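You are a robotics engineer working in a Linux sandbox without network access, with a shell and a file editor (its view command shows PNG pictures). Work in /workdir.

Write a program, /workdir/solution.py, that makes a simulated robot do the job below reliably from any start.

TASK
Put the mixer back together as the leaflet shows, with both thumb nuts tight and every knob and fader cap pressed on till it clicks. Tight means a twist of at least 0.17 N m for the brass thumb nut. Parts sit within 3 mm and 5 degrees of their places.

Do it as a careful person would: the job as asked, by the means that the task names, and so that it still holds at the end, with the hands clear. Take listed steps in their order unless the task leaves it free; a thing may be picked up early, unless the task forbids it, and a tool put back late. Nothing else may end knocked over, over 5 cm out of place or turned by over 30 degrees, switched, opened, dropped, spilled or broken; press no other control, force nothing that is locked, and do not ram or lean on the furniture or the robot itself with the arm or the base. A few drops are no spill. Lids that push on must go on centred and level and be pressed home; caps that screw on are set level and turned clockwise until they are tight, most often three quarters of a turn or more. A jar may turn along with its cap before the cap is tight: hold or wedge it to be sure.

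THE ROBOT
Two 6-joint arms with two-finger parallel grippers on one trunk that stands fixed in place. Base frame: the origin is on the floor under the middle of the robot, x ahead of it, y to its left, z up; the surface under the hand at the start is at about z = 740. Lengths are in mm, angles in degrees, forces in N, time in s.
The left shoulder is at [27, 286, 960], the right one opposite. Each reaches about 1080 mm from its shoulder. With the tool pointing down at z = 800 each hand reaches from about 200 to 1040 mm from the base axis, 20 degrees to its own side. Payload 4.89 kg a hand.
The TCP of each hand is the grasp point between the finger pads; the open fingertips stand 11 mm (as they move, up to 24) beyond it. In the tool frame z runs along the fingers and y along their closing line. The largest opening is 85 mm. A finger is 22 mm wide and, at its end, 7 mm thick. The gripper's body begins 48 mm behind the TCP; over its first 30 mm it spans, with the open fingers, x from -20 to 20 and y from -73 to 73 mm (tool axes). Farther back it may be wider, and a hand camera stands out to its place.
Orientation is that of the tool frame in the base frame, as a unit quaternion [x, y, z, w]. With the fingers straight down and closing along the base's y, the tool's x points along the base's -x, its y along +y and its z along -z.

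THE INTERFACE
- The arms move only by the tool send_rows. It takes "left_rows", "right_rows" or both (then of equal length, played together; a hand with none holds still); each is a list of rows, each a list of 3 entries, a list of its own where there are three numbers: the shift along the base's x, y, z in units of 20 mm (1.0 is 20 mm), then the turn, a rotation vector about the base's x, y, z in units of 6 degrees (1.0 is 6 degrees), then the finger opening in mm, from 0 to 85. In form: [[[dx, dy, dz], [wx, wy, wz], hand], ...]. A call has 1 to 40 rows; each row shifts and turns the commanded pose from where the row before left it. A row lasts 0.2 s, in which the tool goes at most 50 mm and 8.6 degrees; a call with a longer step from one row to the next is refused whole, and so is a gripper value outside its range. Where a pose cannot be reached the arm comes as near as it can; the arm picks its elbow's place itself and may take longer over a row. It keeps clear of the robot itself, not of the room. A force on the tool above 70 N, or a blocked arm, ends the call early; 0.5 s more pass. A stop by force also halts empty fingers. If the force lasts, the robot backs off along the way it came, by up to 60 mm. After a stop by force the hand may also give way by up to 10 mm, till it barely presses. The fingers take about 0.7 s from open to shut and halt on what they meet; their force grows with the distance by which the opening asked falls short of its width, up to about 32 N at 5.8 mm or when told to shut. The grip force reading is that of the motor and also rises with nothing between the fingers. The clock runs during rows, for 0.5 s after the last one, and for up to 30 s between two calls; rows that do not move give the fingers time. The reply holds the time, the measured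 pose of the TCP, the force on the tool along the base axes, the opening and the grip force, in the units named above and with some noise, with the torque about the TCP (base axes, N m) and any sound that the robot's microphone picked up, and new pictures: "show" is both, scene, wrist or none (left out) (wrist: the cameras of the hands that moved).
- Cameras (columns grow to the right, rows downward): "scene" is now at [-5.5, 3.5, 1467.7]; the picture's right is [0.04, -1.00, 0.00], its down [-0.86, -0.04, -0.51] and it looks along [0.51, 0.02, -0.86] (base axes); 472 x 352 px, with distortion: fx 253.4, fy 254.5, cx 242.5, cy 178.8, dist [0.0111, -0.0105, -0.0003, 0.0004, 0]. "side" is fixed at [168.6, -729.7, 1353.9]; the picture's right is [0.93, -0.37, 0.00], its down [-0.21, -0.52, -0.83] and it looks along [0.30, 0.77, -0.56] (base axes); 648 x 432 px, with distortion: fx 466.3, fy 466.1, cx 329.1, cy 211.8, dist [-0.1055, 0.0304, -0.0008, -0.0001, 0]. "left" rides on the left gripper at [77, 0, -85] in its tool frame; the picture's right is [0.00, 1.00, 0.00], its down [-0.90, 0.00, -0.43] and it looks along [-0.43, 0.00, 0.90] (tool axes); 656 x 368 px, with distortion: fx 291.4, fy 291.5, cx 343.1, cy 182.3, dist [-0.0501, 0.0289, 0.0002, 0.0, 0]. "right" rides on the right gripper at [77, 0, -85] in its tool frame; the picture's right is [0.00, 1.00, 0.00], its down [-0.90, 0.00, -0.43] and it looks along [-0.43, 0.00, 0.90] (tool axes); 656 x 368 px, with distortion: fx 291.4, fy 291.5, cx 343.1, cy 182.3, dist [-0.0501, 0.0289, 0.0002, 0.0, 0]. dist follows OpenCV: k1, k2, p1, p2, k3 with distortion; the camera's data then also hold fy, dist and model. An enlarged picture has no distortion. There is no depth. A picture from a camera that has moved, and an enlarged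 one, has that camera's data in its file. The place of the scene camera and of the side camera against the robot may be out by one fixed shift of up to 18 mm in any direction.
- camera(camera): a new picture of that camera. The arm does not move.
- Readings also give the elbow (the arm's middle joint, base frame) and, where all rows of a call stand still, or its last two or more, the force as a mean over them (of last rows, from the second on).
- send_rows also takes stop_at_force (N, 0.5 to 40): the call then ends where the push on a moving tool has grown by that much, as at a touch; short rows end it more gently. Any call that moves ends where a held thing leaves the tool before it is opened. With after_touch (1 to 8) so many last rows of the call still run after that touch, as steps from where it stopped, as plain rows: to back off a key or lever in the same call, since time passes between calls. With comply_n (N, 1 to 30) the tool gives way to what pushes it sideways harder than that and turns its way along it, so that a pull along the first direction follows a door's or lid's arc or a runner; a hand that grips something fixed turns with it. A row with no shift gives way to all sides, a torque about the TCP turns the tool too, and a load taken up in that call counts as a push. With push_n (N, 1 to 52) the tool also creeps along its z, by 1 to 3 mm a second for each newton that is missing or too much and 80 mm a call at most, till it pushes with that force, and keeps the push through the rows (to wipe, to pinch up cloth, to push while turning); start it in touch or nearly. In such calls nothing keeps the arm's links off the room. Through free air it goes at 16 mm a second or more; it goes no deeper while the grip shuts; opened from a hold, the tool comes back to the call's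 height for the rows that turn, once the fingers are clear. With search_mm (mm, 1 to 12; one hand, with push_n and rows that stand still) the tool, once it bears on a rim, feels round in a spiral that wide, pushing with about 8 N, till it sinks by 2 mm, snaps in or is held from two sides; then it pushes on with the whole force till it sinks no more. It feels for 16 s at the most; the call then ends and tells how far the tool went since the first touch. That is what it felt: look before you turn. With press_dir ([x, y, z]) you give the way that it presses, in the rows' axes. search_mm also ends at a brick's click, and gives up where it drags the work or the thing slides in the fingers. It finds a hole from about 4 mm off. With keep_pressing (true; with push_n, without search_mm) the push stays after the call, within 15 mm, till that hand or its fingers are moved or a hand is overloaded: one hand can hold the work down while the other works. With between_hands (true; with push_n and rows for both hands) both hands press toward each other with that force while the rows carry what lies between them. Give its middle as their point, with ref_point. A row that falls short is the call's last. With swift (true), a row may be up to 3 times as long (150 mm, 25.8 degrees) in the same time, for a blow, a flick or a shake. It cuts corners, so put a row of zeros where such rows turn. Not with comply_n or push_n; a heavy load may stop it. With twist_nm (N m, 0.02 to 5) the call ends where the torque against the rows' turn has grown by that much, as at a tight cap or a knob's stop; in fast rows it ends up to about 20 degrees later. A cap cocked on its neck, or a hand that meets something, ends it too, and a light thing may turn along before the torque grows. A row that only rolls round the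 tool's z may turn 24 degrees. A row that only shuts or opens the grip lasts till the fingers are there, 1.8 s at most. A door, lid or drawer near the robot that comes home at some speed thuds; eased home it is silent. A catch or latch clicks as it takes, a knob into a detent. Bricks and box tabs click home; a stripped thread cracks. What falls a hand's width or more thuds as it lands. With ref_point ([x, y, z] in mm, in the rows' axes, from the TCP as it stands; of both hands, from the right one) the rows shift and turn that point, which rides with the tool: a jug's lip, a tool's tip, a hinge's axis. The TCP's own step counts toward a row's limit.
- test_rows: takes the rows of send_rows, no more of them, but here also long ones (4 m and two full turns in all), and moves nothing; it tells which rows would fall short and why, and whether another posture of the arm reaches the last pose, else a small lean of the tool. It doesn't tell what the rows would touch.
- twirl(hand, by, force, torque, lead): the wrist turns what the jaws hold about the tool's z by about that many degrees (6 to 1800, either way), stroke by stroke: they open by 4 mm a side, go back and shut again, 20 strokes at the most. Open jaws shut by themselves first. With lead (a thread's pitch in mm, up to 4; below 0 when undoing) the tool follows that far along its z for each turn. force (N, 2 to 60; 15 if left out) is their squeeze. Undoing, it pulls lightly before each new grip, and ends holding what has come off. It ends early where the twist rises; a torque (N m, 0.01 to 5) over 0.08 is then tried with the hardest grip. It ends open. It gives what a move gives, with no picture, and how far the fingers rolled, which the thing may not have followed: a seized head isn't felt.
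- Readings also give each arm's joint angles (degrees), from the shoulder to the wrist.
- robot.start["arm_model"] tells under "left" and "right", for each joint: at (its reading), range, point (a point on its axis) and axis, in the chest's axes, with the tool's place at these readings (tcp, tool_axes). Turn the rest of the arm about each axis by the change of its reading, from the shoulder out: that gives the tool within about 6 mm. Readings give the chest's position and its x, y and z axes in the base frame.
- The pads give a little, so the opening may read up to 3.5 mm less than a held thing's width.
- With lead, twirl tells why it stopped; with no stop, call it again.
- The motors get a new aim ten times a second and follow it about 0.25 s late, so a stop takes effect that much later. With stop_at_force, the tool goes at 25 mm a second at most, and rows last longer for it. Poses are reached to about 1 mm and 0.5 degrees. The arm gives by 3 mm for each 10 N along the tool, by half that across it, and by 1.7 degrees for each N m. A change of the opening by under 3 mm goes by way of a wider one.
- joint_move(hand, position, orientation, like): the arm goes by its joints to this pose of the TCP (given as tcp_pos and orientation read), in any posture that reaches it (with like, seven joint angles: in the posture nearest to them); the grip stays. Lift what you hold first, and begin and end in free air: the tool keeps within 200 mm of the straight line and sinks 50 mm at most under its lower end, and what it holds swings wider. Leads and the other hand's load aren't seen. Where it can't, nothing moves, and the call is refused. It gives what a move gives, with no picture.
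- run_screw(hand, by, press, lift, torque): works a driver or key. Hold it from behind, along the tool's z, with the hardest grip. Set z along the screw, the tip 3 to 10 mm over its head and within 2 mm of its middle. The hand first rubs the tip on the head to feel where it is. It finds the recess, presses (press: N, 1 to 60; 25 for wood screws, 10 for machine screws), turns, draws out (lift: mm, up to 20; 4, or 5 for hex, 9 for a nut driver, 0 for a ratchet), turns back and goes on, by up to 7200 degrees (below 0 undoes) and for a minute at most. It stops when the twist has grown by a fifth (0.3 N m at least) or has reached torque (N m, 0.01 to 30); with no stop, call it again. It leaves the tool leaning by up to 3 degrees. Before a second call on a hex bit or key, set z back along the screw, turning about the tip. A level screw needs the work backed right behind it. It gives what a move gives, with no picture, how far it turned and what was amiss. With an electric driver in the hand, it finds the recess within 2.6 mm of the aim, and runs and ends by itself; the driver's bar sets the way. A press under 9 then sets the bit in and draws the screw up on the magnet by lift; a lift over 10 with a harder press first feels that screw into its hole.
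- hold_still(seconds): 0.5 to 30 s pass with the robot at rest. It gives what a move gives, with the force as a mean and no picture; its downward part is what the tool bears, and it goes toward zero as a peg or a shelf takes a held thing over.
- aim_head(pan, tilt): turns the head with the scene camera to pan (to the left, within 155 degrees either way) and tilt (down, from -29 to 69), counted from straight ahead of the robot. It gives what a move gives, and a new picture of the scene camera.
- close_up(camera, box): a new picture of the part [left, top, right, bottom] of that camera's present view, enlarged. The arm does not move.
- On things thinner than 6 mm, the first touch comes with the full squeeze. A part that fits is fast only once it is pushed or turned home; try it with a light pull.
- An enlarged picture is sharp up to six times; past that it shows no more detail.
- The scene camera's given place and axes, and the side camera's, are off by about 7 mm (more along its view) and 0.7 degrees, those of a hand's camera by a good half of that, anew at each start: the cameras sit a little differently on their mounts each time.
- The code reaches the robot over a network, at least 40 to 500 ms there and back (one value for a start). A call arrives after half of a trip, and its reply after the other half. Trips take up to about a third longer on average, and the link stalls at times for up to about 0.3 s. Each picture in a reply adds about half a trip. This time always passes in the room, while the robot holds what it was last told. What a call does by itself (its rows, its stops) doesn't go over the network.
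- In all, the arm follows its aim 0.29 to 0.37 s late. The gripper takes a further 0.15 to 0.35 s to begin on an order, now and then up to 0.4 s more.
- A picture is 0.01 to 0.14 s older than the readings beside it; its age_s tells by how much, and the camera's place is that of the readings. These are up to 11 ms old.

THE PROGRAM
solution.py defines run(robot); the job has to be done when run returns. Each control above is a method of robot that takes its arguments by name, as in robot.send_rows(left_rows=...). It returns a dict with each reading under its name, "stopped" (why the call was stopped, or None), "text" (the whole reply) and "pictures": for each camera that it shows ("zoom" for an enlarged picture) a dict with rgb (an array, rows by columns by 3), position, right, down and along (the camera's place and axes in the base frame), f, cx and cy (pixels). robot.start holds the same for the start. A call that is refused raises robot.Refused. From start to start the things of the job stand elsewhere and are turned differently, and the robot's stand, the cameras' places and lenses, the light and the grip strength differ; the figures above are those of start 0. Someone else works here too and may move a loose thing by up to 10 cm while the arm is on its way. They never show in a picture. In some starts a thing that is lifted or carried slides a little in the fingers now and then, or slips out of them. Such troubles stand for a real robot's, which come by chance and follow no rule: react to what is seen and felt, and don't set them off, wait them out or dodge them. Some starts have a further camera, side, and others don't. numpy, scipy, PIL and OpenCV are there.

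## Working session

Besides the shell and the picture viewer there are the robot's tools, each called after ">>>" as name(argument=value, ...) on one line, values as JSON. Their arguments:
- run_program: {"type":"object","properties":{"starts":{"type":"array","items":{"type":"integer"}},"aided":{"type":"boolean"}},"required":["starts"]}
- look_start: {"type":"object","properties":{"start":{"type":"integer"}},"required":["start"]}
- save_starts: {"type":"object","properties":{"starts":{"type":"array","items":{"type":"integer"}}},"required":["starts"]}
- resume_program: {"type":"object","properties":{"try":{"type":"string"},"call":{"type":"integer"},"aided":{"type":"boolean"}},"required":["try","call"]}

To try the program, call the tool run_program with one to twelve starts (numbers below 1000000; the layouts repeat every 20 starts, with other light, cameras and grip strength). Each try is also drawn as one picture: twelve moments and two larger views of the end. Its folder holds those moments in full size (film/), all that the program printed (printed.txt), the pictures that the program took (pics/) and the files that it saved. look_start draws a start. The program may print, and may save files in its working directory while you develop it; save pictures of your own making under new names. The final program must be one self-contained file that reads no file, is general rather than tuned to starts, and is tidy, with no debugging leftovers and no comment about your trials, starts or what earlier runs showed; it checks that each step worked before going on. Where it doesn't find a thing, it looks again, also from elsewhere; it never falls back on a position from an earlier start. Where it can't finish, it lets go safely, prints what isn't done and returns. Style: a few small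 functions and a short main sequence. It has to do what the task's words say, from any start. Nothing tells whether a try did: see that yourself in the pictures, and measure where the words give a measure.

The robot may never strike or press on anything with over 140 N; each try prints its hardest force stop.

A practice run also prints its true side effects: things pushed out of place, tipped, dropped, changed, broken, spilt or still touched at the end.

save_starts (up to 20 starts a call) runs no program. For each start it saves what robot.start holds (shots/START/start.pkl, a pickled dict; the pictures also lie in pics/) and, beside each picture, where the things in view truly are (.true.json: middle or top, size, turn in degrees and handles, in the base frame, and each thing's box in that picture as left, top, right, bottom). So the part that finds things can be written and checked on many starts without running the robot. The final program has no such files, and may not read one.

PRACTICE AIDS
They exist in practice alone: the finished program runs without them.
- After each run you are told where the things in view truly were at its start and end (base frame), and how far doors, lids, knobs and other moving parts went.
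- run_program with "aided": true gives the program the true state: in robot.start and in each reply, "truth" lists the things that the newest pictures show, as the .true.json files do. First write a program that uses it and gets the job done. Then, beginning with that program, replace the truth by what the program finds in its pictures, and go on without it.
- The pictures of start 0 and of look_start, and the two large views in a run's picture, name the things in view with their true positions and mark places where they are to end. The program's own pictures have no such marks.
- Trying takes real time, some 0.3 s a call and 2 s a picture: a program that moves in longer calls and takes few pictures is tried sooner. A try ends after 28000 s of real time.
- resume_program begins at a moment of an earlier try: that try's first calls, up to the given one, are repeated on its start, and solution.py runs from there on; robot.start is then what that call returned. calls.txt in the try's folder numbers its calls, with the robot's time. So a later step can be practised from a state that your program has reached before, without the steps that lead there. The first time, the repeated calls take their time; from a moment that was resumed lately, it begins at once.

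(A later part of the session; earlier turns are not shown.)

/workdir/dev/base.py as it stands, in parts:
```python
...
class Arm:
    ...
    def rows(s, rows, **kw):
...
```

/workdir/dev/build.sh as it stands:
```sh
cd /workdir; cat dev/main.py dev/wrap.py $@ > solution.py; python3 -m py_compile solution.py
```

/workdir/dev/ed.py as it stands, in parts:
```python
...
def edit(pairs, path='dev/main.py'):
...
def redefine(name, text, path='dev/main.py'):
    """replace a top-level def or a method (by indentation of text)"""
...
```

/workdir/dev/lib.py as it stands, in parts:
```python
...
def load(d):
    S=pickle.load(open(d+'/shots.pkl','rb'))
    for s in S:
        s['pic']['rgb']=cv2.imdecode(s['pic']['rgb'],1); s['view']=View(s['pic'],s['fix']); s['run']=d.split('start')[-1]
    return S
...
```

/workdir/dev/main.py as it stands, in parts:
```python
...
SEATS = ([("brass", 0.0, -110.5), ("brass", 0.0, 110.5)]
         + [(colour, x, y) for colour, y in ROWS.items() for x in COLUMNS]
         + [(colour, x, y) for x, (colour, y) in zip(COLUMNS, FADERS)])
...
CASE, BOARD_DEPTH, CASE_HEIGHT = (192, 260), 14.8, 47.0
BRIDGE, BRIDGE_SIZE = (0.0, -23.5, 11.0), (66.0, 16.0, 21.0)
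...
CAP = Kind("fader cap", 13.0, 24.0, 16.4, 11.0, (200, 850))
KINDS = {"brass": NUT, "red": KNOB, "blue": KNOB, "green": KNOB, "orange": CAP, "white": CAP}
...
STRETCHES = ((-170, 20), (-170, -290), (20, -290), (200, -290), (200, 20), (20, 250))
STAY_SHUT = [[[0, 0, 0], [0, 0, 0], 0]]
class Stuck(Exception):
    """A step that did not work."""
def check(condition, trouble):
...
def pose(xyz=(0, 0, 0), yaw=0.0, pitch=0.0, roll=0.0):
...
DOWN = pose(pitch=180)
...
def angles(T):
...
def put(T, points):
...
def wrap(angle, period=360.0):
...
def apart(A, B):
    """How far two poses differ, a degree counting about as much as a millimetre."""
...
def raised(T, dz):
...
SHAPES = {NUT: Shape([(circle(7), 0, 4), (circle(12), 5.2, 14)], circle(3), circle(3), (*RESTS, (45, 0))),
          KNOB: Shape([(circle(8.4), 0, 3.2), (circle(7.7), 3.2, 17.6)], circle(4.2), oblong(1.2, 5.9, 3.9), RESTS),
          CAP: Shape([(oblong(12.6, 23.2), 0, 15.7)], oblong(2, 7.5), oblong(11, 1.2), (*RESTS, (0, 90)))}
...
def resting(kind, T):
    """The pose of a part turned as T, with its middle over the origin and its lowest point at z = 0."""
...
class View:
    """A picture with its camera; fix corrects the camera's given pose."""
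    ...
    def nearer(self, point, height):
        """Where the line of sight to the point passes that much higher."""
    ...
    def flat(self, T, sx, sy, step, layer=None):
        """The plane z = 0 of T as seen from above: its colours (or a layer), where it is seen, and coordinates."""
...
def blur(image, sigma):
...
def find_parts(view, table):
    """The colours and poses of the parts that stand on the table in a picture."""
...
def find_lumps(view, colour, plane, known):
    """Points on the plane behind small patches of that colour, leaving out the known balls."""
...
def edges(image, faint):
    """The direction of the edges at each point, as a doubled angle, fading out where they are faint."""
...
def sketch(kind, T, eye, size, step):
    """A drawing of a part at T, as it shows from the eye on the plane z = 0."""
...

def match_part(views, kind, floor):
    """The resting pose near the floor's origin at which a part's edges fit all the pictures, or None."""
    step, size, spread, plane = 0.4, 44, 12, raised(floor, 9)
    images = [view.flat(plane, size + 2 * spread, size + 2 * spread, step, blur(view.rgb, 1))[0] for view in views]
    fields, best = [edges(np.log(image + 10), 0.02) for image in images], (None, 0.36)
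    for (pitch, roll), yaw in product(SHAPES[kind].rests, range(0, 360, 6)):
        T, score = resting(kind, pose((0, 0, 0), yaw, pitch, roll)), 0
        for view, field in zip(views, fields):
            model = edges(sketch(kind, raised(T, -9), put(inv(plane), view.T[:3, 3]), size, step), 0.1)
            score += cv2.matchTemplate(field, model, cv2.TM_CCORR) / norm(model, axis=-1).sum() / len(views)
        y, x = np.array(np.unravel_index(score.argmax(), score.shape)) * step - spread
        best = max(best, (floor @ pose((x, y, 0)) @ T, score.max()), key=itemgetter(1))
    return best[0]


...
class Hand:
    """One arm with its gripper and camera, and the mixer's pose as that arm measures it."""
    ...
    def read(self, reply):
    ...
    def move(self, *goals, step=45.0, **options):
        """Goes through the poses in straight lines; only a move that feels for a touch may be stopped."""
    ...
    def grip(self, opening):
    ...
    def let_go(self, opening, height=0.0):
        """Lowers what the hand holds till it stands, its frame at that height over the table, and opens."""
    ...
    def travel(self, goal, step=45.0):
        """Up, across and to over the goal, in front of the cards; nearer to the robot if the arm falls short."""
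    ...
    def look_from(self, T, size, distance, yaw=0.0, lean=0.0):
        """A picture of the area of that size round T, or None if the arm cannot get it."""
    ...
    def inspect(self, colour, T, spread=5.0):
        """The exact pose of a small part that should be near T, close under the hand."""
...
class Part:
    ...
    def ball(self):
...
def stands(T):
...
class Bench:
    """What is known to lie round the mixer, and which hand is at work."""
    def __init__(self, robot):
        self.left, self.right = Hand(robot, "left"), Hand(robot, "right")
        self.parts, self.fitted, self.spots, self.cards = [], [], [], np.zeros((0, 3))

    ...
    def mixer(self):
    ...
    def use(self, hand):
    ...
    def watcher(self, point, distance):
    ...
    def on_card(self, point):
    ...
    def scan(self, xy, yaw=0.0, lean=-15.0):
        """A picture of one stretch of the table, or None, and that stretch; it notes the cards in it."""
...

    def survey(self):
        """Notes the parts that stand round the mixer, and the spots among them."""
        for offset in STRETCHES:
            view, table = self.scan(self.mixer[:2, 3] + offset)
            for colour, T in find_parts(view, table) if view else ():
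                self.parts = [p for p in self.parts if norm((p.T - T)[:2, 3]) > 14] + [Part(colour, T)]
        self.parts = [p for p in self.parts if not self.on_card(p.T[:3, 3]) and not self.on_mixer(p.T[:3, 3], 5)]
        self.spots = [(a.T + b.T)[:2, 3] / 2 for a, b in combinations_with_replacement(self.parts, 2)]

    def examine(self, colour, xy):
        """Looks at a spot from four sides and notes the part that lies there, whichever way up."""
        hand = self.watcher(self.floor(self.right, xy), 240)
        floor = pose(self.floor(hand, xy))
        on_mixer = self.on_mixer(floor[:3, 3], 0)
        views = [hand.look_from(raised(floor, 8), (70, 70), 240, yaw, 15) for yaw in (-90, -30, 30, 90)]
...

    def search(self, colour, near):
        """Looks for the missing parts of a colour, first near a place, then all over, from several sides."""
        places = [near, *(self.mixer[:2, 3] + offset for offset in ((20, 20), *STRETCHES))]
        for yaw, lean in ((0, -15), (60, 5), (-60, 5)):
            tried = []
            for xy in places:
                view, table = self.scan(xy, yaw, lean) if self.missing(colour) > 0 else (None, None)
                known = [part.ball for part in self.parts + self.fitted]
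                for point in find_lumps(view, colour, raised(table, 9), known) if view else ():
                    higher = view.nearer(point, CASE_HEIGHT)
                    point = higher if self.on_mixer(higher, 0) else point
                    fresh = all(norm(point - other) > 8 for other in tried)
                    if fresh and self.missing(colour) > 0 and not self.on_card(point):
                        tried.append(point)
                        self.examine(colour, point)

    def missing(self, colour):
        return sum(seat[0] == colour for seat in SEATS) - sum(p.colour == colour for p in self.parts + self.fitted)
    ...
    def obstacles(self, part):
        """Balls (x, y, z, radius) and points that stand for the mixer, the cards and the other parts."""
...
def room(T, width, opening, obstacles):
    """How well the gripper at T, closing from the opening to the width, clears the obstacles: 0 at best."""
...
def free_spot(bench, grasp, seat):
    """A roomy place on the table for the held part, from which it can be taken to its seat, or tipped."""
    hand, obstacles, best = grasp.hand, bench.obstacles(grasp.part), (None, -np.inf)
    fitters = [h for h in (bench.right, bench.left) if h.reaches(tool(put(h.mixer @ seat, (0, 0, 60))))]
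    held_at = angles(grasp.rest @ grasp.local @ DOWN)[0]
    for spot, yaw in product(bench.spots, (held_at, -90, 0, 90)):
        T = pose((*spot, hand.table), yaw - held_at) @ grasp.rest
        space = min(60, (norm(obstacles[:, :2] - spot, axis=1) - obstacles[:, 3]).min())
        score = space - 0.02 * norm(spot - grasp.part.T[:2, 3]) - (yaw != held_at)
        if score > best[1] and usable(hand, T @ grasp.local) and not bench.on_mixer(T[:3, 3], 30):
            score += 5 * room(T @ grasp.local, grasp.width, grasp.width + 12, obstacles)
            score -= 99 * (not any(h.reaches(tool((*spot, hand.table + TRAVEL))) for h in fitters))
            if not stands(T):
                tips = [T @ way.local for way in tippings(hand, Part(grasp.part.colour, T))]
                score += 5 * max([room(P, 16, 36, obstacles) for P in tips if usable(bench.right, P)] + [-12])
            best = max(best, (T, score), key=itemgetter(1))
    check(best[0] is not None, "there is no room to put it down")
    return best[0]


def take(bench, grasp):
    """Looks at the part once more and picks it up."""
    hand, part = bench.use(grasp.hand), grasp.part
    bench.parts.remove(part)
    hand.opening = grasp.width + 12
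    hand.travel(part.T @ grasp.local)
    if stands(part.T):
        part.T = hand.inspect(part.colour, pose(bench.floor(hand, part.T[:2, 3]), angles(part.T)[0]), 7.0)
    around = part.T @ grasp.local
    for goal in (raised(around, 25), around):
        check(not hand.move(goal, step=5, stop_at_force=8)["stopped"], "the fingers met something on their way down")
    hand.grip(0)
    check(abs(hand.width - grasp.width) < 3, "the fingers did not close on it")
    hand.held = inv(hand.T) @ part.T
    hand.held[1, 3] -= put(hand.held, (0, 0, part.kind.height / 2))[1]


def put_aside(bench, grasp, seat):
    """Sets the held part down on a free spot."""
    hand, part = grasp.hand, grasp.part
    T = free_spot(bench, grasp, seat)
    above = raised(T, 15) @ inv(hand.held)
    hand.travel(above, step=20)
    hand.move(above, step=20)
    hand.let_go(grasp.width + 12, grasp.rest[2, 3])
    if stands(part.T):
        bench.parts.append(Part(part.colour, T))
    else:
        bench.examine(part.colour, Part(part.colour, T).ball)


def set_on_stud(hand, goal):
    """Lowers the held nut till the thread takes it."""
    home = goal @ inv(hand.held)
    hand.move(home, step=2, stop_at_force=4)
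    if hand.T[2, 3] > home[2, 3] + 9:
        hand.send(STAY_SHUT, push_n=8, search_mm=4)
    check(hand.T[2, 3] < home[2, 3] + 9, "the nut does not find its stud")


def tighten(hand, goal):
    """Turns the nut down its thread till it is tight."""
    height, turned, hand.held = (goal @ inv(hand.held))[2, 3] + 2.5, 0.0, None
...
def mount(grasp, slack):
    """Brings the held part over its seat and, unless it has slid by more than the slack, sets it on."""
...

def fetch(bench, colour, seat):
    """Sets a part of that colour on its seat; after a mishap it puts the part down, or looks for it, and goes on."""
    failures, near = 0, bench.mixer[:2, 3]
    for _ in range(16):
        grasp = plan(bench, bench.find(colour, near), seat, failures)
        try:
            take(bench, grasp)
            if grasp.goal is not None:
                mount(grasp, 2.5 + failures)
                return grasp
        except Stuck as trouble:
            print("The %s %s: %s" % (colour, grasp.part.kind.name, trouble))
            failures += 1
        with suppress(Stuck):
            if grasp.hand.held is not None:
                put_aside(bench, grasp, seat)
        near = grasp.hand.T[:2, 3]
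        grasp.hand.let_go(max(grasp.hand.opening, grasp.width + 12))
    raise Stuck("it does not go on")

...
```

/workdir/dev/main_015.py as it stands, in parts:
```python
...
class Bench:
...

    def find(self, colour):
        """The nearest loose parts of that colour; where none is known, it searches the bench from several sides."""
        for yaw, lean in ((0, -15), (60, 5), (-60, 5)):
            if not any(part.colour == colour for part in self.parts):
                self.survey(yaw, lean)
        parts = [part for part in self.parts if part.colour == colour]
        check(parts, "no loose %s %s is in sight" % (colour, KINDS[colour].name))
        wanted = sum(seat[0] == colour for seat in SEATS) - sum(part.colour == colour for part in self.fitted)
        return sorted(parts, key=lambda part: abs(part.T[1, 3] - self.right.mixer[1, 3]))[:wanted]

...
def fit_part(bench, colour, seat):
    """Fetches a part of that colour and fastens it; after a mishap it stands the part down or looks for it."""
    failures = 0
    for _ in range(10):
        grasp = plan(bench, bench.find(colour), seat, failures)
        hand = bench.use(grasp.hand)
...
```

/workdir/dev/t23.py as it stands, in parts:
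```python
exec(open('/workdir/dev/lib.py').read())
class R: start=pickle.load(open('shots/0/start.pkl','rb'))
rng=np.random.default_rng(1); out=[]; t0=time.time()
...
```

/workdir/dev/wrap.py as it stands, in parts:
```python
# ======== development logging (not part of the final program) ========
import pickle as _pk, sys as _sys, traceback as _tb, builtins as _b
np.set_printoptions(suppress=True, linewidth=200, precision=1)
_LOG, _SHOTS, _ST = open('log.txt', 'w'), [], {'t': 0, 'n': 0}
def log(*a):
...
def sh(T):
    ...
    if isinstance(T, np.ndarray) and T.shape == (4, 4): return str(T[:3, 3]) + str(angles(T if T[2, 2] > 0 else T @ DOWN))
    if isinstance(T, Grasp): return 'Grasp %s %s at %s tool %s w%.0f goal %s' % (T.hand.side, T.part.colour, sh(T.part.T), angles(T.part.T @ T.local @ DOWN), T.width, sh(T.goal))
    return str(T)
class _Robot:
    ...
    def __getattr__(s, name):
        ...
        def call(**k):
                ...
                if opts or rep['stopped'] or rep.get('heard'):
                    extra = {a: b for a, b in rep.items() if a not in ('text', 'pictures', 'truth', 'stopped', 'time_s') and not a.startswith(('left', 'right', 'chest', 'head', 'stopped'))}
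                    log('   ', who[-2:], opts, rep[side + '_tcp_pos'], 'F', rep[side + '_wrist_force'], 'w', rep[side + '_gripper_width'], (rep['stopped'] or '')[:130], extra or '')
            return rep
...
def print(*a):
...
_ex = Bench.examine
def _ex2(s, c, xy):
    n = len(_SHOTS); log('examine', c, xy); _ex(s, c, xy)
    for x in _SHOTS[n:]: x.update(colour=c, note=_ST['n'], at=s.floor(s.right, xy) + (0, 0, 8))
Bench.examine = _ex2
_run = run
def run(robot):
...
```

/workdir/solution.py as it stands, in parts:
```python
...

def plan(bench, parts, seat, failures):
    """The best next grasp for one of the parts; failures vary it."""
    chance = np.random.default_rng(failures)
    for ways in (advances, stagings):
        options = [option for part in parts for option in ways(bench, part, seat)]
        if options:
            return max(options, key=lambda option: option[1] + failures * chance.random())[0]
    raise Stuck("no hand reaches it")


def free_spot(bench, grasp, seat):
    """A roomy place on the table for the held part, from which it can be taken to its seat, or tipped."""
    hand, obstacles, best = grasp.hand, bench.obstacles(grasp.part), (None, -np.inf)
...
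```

```bash
cd /workdir; python3 - <<'E'
import sys; sys.path.insert(0,'dev')
from ed import *
redefine('match_part','''
def match_part(views, kind, floor, taken, least):
    """The resting pose near the floor's origin, off the taken points, at which a part's edges fit best, or None."""
    step, size, spread, plane = 0.4, 44, 12, raised(floor, 9)
    images = [view.flat(plane, size + 2 * spread, size + 2 * spread, step, blur(view.rgb, 1))[0] for view in views]
    fields, best = [edges(np.log(image + 10), 0.02) for image in images], (None, least)
    places = put(floor, views[0].flat(plane, 2 * spread, 2 * spread, step)[2]).reshape(-1, 3)
    free = norm(places[:, None, :2] - taken[:, :2], axis=-1).min(1) > 10
    for (pitch, roll), yaw in product(SHAPES[kind].rests, range(0, 360, 6)):
        T, score = resting(kind, pose((0, 0, 0), yaw, pitch, roll)), 0
        for view, field in zip(views, fields):
            model = edges(sketch(kind, raised(T, -9), put(inv(plane), view.T[:3, 3]), size, step), 0.1)
            score += cv2.matchTemplate(field, model, cv2.TM_CCORR).ravel() * free / norm(model, axis=-1).sum()
        best = max(best, (pose(places[score.argmax()]) @ T, score.max() / len(views)), key=itemgetter(1))
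    return best[0]
''')
redefine('examine','''
    def examine(self, colour, xy, least=0.45):
        """Looks at a spot from four sides; notes the part that lies there, whichever way up, and tells if one does."""
        hand = self.watcher(self.floor(self.right, xy), 240)
        floor = pose(self.floor(hand, xy))
        on_mixer = self.on_mixer(floor[:3, 3], 0)
        views = [hand.look_from(raised(floor, 8), (70, 70), 240, yaw, 15) for yaw in (-90, -30, 30, 90)]
        views = [view for view in views if view and self.on_mixer(view.nearer(floor[:3, 3], 40), 0) <= on_mixer]
        bridge = put(self.mixer, [(x, BRIDGE[1]) for x in range(-28, 29, 4)])
        taken = np.vstack([bridge, *(part.ball[:3] for part in self.parts + self.fitted)])
        T = match_part(views, KINDS[colour], floor, taken, least) if len(views) > 1 else None
        if T is not None:
            self.parts.append(Part(colour, T))
        return T is not None
''')
redefine('search','''
    def search(self, colour, near):
        """Looks for a missing part, first near a place, then all over, then from other sides and less strictly."""
        places = [near, *(self.mixer[:2, 3] + offset for offset in ((20, 20), *STRETCHES))]
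        for yaw, lean, least in ((0, -15, 0.45), (60, 5, 0.4), (-60, 5, 0.35)):
            tried = []
            for xy in places:
                view, table = self.scan(xy, yaw, lean)
                known = [part.ball for part in self.parts + self.fitted]
                for point in find_lumps(view, colour, raised(table, 9), known) if view else ():
                    higher = view.nearer(point, CASE_HEIGHT)
                    point = higher if self.on_mixer(higher, 0) else point
                    if all(norm(point - other) > 8 for other in tried) and not self.on_card(point):
                        tried.append(point)
                        if self.examine(colour, point, least):
                            return
''')
redefine('missing','''
    def loose(self, colour):
        return [part for part in self.parts if part.colour == colour]

    def missed_at(self, xy):
        """How many grasps have failed near a place."""
        return sum(norm(T[:2, 3] - xy[:2]) < 35 for T in self.misses)
''')
redefine('find','''
    def find(self, colour):
        """The loose parts of that colour to choose from: first those that have fallen over or onto the mixer."""
        if not self.loose(colour):
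            self.search(colour, self.mixer[:2, 3] + (20, -150))
        check(self.loose(colour), "no loose one is in sight")
        strays = [p for p in self.loose(colour) if not stands(p.T) or self.on_mixer(p.T[:3, 3], 0)]
        return [p for p in strays if self.missed_at(p.ball) < 6] or self.loose(colour)
''')
redefine('survey','''
    def survey(self):
        """Notes the parts that stand round the mixer, as many as it needs, and the spots among them."""
        seen = []
        for offset in STRETCHES:
            view, table = self.scan(self.mixer[:2, 3] + offset)
            for colour, T in find_parts(view, table) if view else ():
                seen = [p for p in seen if norm((p.T - T)[:2, 3]) > 14] + [Part(colour, T)]
        for part in sorted(seen, key=lambda p: abs((p.T - self.mixer)[1, 3])):
            needed = len(self.loose(part.colour)) < sum(seat[0] == part.colour for seat in SEATS)
            if needed and not self.on_card(part.T[:3, 3]) and not self.on_mixer(part.T[:3, 3], 5):
                self.parts.append(part)
        self.spots = [(a.T + b.T)[:2, 3] / 2 for a, b in combinations_with_replacement(self.parts, 2)]
''')
redefine('plan','''
def plan(bench, parts, seat, failures):
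    """The best next grasp for one of the parts, unlike those that have missed; failures vary it."""
    chance = np.random.default_rng(failures)
    for ways in (advances, stagings):
        options = [(grasp, merit + min(failures, 4) * chance.random())
                   for part in parts for grasp, merit in ways(bench, part, seat)
                   if all(apart(part.T @ grasp.local, T) > 8 for T in bench.misses)]
        if options:
            return max(options, key=itemgetter(1))[0]
    raise Stuck("no hand reaches it")
''')
redefine('take','''
def take(bench, grasp):
    """Looks at the part once more and picks it up; till it is held, the grasp counts as a miss."""
    hand, part = bench.use(grasp.hand), grasp.part
    around, step = part.T @ grasp.local, 2 if bench.on_mixer(part.T[:3, 3], 20) else 5
    bench.parts.remove(part)
    bench.misses.append(around)
    hand.opening = grasp.opening
    hand.travel(around)
    if stands(part.T):
        T = hand.inspect(part.colour, pose(bench.floor(hand, part.T[:2, 3]), angles(part.T)[0]), 7.0)
        part.T, around = T, T @ grasp.local if part.kind is CAP else pose((T - part.T)[:3, 3]) @ around
    for goal in (raised(around, 25), around):
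        hand.move(goal, step=step, stop_at_force=8)
        check(apart(hand.T, goal) < 4.5, "the fingers do not get round it")
    hand.grip(0)
    check(grasp.width / 2 < hand.width < grasp.width + 3, "the fingers did not close on it")
    hand.held = inv(hand.T) @ part.T
    hand.held[1, 3] -= put(hand.held, (0, 0, part.kind.height / 2))[1]
    bench.misses.pop()
''')
redefine('put_aside','''
def put_aside(bench, grasp, seat):
    """Sets the held part down on a free spot, and tells whether it is known to lie there."""
    hand, part = grasp.hand, grasp.part
    T = free_spot(bench, grasp, seat)
    above = raised(T, 15) @ inv(hand.held)
    hand.travel(above, step=20)
    hand.move(above, step=20)
    hand.let_go(grasp.width + 12, grasp.rest[2, 3])
    if not stands(part.T):
        return bench.examine(part.colour, Part(part.colour, T).ball)
    bench.parts.append(Part(part.colour, T))
    return True


def recover(bench, grasp, seat):
    """Puts the part aside if the hand has it, and else looks for it."""
    hand = grasp.hand
    with suppress(Stuck):
        if hand.held is not None and put_aside(bench, grasp, seat):
            return
    hand.let_go(grasp.opening)
    hand.travel(hand.T)
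    bench.search(grasp.part.colour, hand.T[:2, 3])
''')
redefine('fetch','''
def fetch(bench, colour, seat):
    """Sets a part of that colour on its seat, by way of a better spot if need be, and tries again after a mishap."""
    failures = 0
    while failures < 9:
        grasp = plan(bench, bench.find(colour), seat, int(failures))
        try:
            take(bench, grasp)
            if grasp.goal is not None:
                mount(grasp, 2.5 + failures)
                return grasp
        except Stuck as trouble:
            print("The %s %s: %s" % (colour, grasp.part.kind.name, trouble))
            failures += 1
        recover(bench, grasp, seat)
    raise Stuck("it does not go on")
''')
edit([('''    failures = 0
    while failures < 9:
        grasp = plan(bench, bench.find(colour), seat, int(failures))''','''    failures = 0
    for _ in range(16):
        grasp = plan(bench, bench.find(colour), seat, failures)'''),
('''        recover(bench, grasp, seat)
    raise''','''        recover(bench, grasp, seat)
        if failures > 8:
            break
    raise'''),
('self.parts, self.fitted, self.spots, self.cards = [], [], [], np.zeros((0, 3))','self.parts, self.fitted, self.spots, self.misses, self.cards = [], [], [], [], np.zeros((0, 3))'),
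('''        score = space - 0.02 * norm(spot - grasp.part.T[:2, 3]) - (yaw != held_at)
''','''        score = space - 0.02 * norm(spot - grasp.part.T[:2, 3]) - (yaw != held_at) - 20 * bench.missed_at(spot)
'''),
])
s=open('dev/wrap.py').read()
s=s.replace("def _ex2(s, c, xy):","def _ex2(s, c, xy, *a):").replace("_ex(s, c, xy)\n","r = _ex(s, c, xy, *a)\n").replace("(0, 0, 8))\nBench.examine","(0, 0, 8))\n    return r\nBench.examine")
s=s.replace("'Grasp %s %s at %s tool %s w%.0f goal %s' % (T.hand.side, T.part.colour, sh(T.part.T), angles(T.part.T @ T.local @ DOWN), T.width, sh(T.goal))","'Grasp %s %s at %s tool %s w%.0f/%.0f room %.1f goal %s' % (T.hand.side, T.part.colour, sh(T.part.T), angles(T.part.T @ T.local @ DOWN), T.width, T.opening, 8 + room(T.part.T @ T.local, T.width, T.opening, _ST['bench'].obstacles(T.part)), sh(T.goal))")
s=s.replace("'head', 'stopped'))","'head', 'stop'))").replace("(rep['stopped'] or '')[:130]","(rep['stopped'] or '').split('hand): ')[-1][:45]")
s=s.replace("import pickle as _pk","import warnings; warnings.simplefilter('ignore')\nimport pickle as _pk")
open('dev/wrap.py','w').write(s)
E
python3 dev/undef.py; awk 'length>120{print FILENAME": "FNR}' dev/main.py; grep -h "stop_at_force': 8" runs/015_start3[6-9]/log.txt runs/017_start4[38]/log.txt | grep -vc stopped; cat dev/t12.py | head -20
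```

```text
unused {'run', '_'}
long [] 1146
389
# mosaic of the scans of a run with parts and card feet as the present code finds them
exec(open('/workdir/dev/lib.py').read())
COL={'red':(0,0,255),'blue':(255,0,0),'green':(0,255,0),'brass':(0,255,255),'orange':(0,128,255),'white':(255,255,255)}
class FH:
    def __init__(s,M): s.mixer=M; s.table=M[2,3]-47
    def viewpoint(s,*a): return 1
    def look_from(s,*a): return s.view
    def park(s): pass
def rebuild(d,upto=70):
    S=[s for s in load(d) if 'scan' in s['tag']]; S=[s for s in S if s['n']<=max(upto,S[5]['n'])]
    b=Bench.__new__(Bench); b.parts,b.fitted,b.spots,b.cards=[],[],[],np.zeros((0,3)); b.left=b.right=FH(S[0]['mixer']); M=b.right.mixer
    C=pose((M[0,3]+60,M[1,3]-110,740),-90); mos=None
    for s in S:
        v=b.right.view=s['view']; u=v.T[:3,:3]@[(328-v.centre[0])/v.f,(v.size[1]/2-v.centre[1])/v.f,1]; c=v.T[:3,3]+u*(740-v.T[2,3])/u[2]
        b.scan(c[:2]); im,seen,g=v.flat(C,900,760,2.0)
        mos=im*seen[...,None] if mos is None else np.where(seen[...,None],im,mos)
    im=mos[::-1].clip(0,255).astype(np.uint8)[...,::-1].copy(); px=lambda p:(lambda q:(int(q[0]/2+225),int(190-q[1]/2)))(put(inv(C),p))
    for p in b.cards: cv2.circle(im,px(p),1,(255,0,255),-1)
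    for p in b.parts: cv2.circle(im,px(p.T[:3,3]),10,COL[p.colour],1)
    cv2.putText(im,S[0]['run']+' '+''.join(str(sum(p.colour==c for p in b.parts)) for c in KINDS),(4,16),0,0.6,(0,255,255),1)
```

```bash
cd /workdir; sed -i 's/apart(hand.T, goal) < 4.5/apart(hand.T, goal) < 5/' dev/main.py; cat > dev/t24.py <<'E'
exec(open('/workdir/dev/lib.py').read())
class R: start=pickle.load(open('shots/0/start.pkl','rb'))
for d in sorted(glob.glob('runs/01[457]_start*'))[int(sys.argv[1])::2]:
    A=pickle.load(open(d+'/shots.pkl','rb')); S=[s for s in A if 'scan' in s['tag']][:6]; del A
    if len(S)<6: continue
    for s in S: s['pic']['rgb']=cv2.imdecode(s['pic']['rgb'],1); s['view']=View(s['pic'],s['fix'])
    b=Bench(R); b.left.mixer=b.right.mixer=S[-1]['mixer']; b.left.park=b.right.park=lambda:0
    it=iter(S); b.right.look_from=b.left.look_from=lambda *a: next(it)['view']
    found=[]; fp=find_parts
    def find_parts(v,t,fp=fp):
        for c,T in fp(v,t): found.append((c,T)); yield c,T
    b.survey(); find_parts=fp
    extra={(c,tuple((put(inv(pose(b.mixer[:3,3])),T[:3,3])[:2]/10).round().astype(int).tolist())) for c,T in found if all(norm((T-p.T)[:2,3])>14 for p in b.parts) and not b.on_card(T[:3,3]) and not b.on_mixer(T[:3,3],5)}
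    print(d[5:],''.join(str(len(b.loose(c))) for c in KINDS),extra or '',flush=True)
E
(python3 dev/t24.py 0 > /tmp/a0 2>&1 & python3 dev/t24.py 1 > /tmp/a1 2>&1; wait); cat /tmp/a0 /tmp/a1 | grep -v "244422 $"; cat /tmp/a0 /tmp/a1 | wc -l
```

```text
015_start38 244422 {('white', (20, 34))}
015_start40 244422 {('white', (-1, -48)), ('white', (6, -49))}
014_start30 244422 {('white', (8, 40))}
014_start33 244422 {('white', (-7, -47))}
015_start45 244422 {('blue', (7, -42))}
017_start40 244422 {('white', (-1, -48)), ('white', (5, -49))}
017_start54 244422 {('blue', (6, -44))}
34
```

```bash
cd /workdir; cat > dev/inject.py <<'E'
# practice only: lets parts go in mid-carry to exercise the recovery
_send = Hand.send
_rng = None
def _send2(s, rows, **k):
    global _rng
    _rng = _rng or np.random.default_rng(int(abs(s.T[0, 3] * 10)) + 7)
    if _ST['t'] > 2300 and not _ST.get('capped'):
        _ST['capped'] = 1; raise RuntimeError('practice time cap')
    who = [x.name for x in _tb.extract_stack()]
    if 'mount' in who and 'travel' in who and s.held is not None and len(rows) > 6 and _ST.get('drops', 0) < 1 + _ST.get('done', 0) / 4 and _rng.random() < 0.4:
        _ST['drops'] = _ST.get('drops', 0) + 1
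        n = _rng.integers(max(5, len(rows) - 6), len(rows)); w = s.width + 14
        _send(s, rows[:n - 1] + [[r[0], r[1], w] for r in rows[n - 1:n + 2]])
        log('INJECT', sh(s.T)); return _send(s, STAY_SHUT)
    return _send(s, rows, **k)
Hand.send = _send2
_cf = confirm
def confirm(*a):
    _ST['done'] = _ST.get('done', 0) + 1; return _cf(*a)
_fp = fit_part
def fit_part(b, c, s):
    if c != 'brass': _fp(b, c, s)
def print(*a):
    log('PRINT', *a)
    if not str(a[0]).startswith('The ') or 'together' in a[0]: _b.print('#%d' % _ST['n'], ' '.join(map(str, a))[-90:])
E
sh dev/build.sh dev/inject.py
```

```text
(no output)
```

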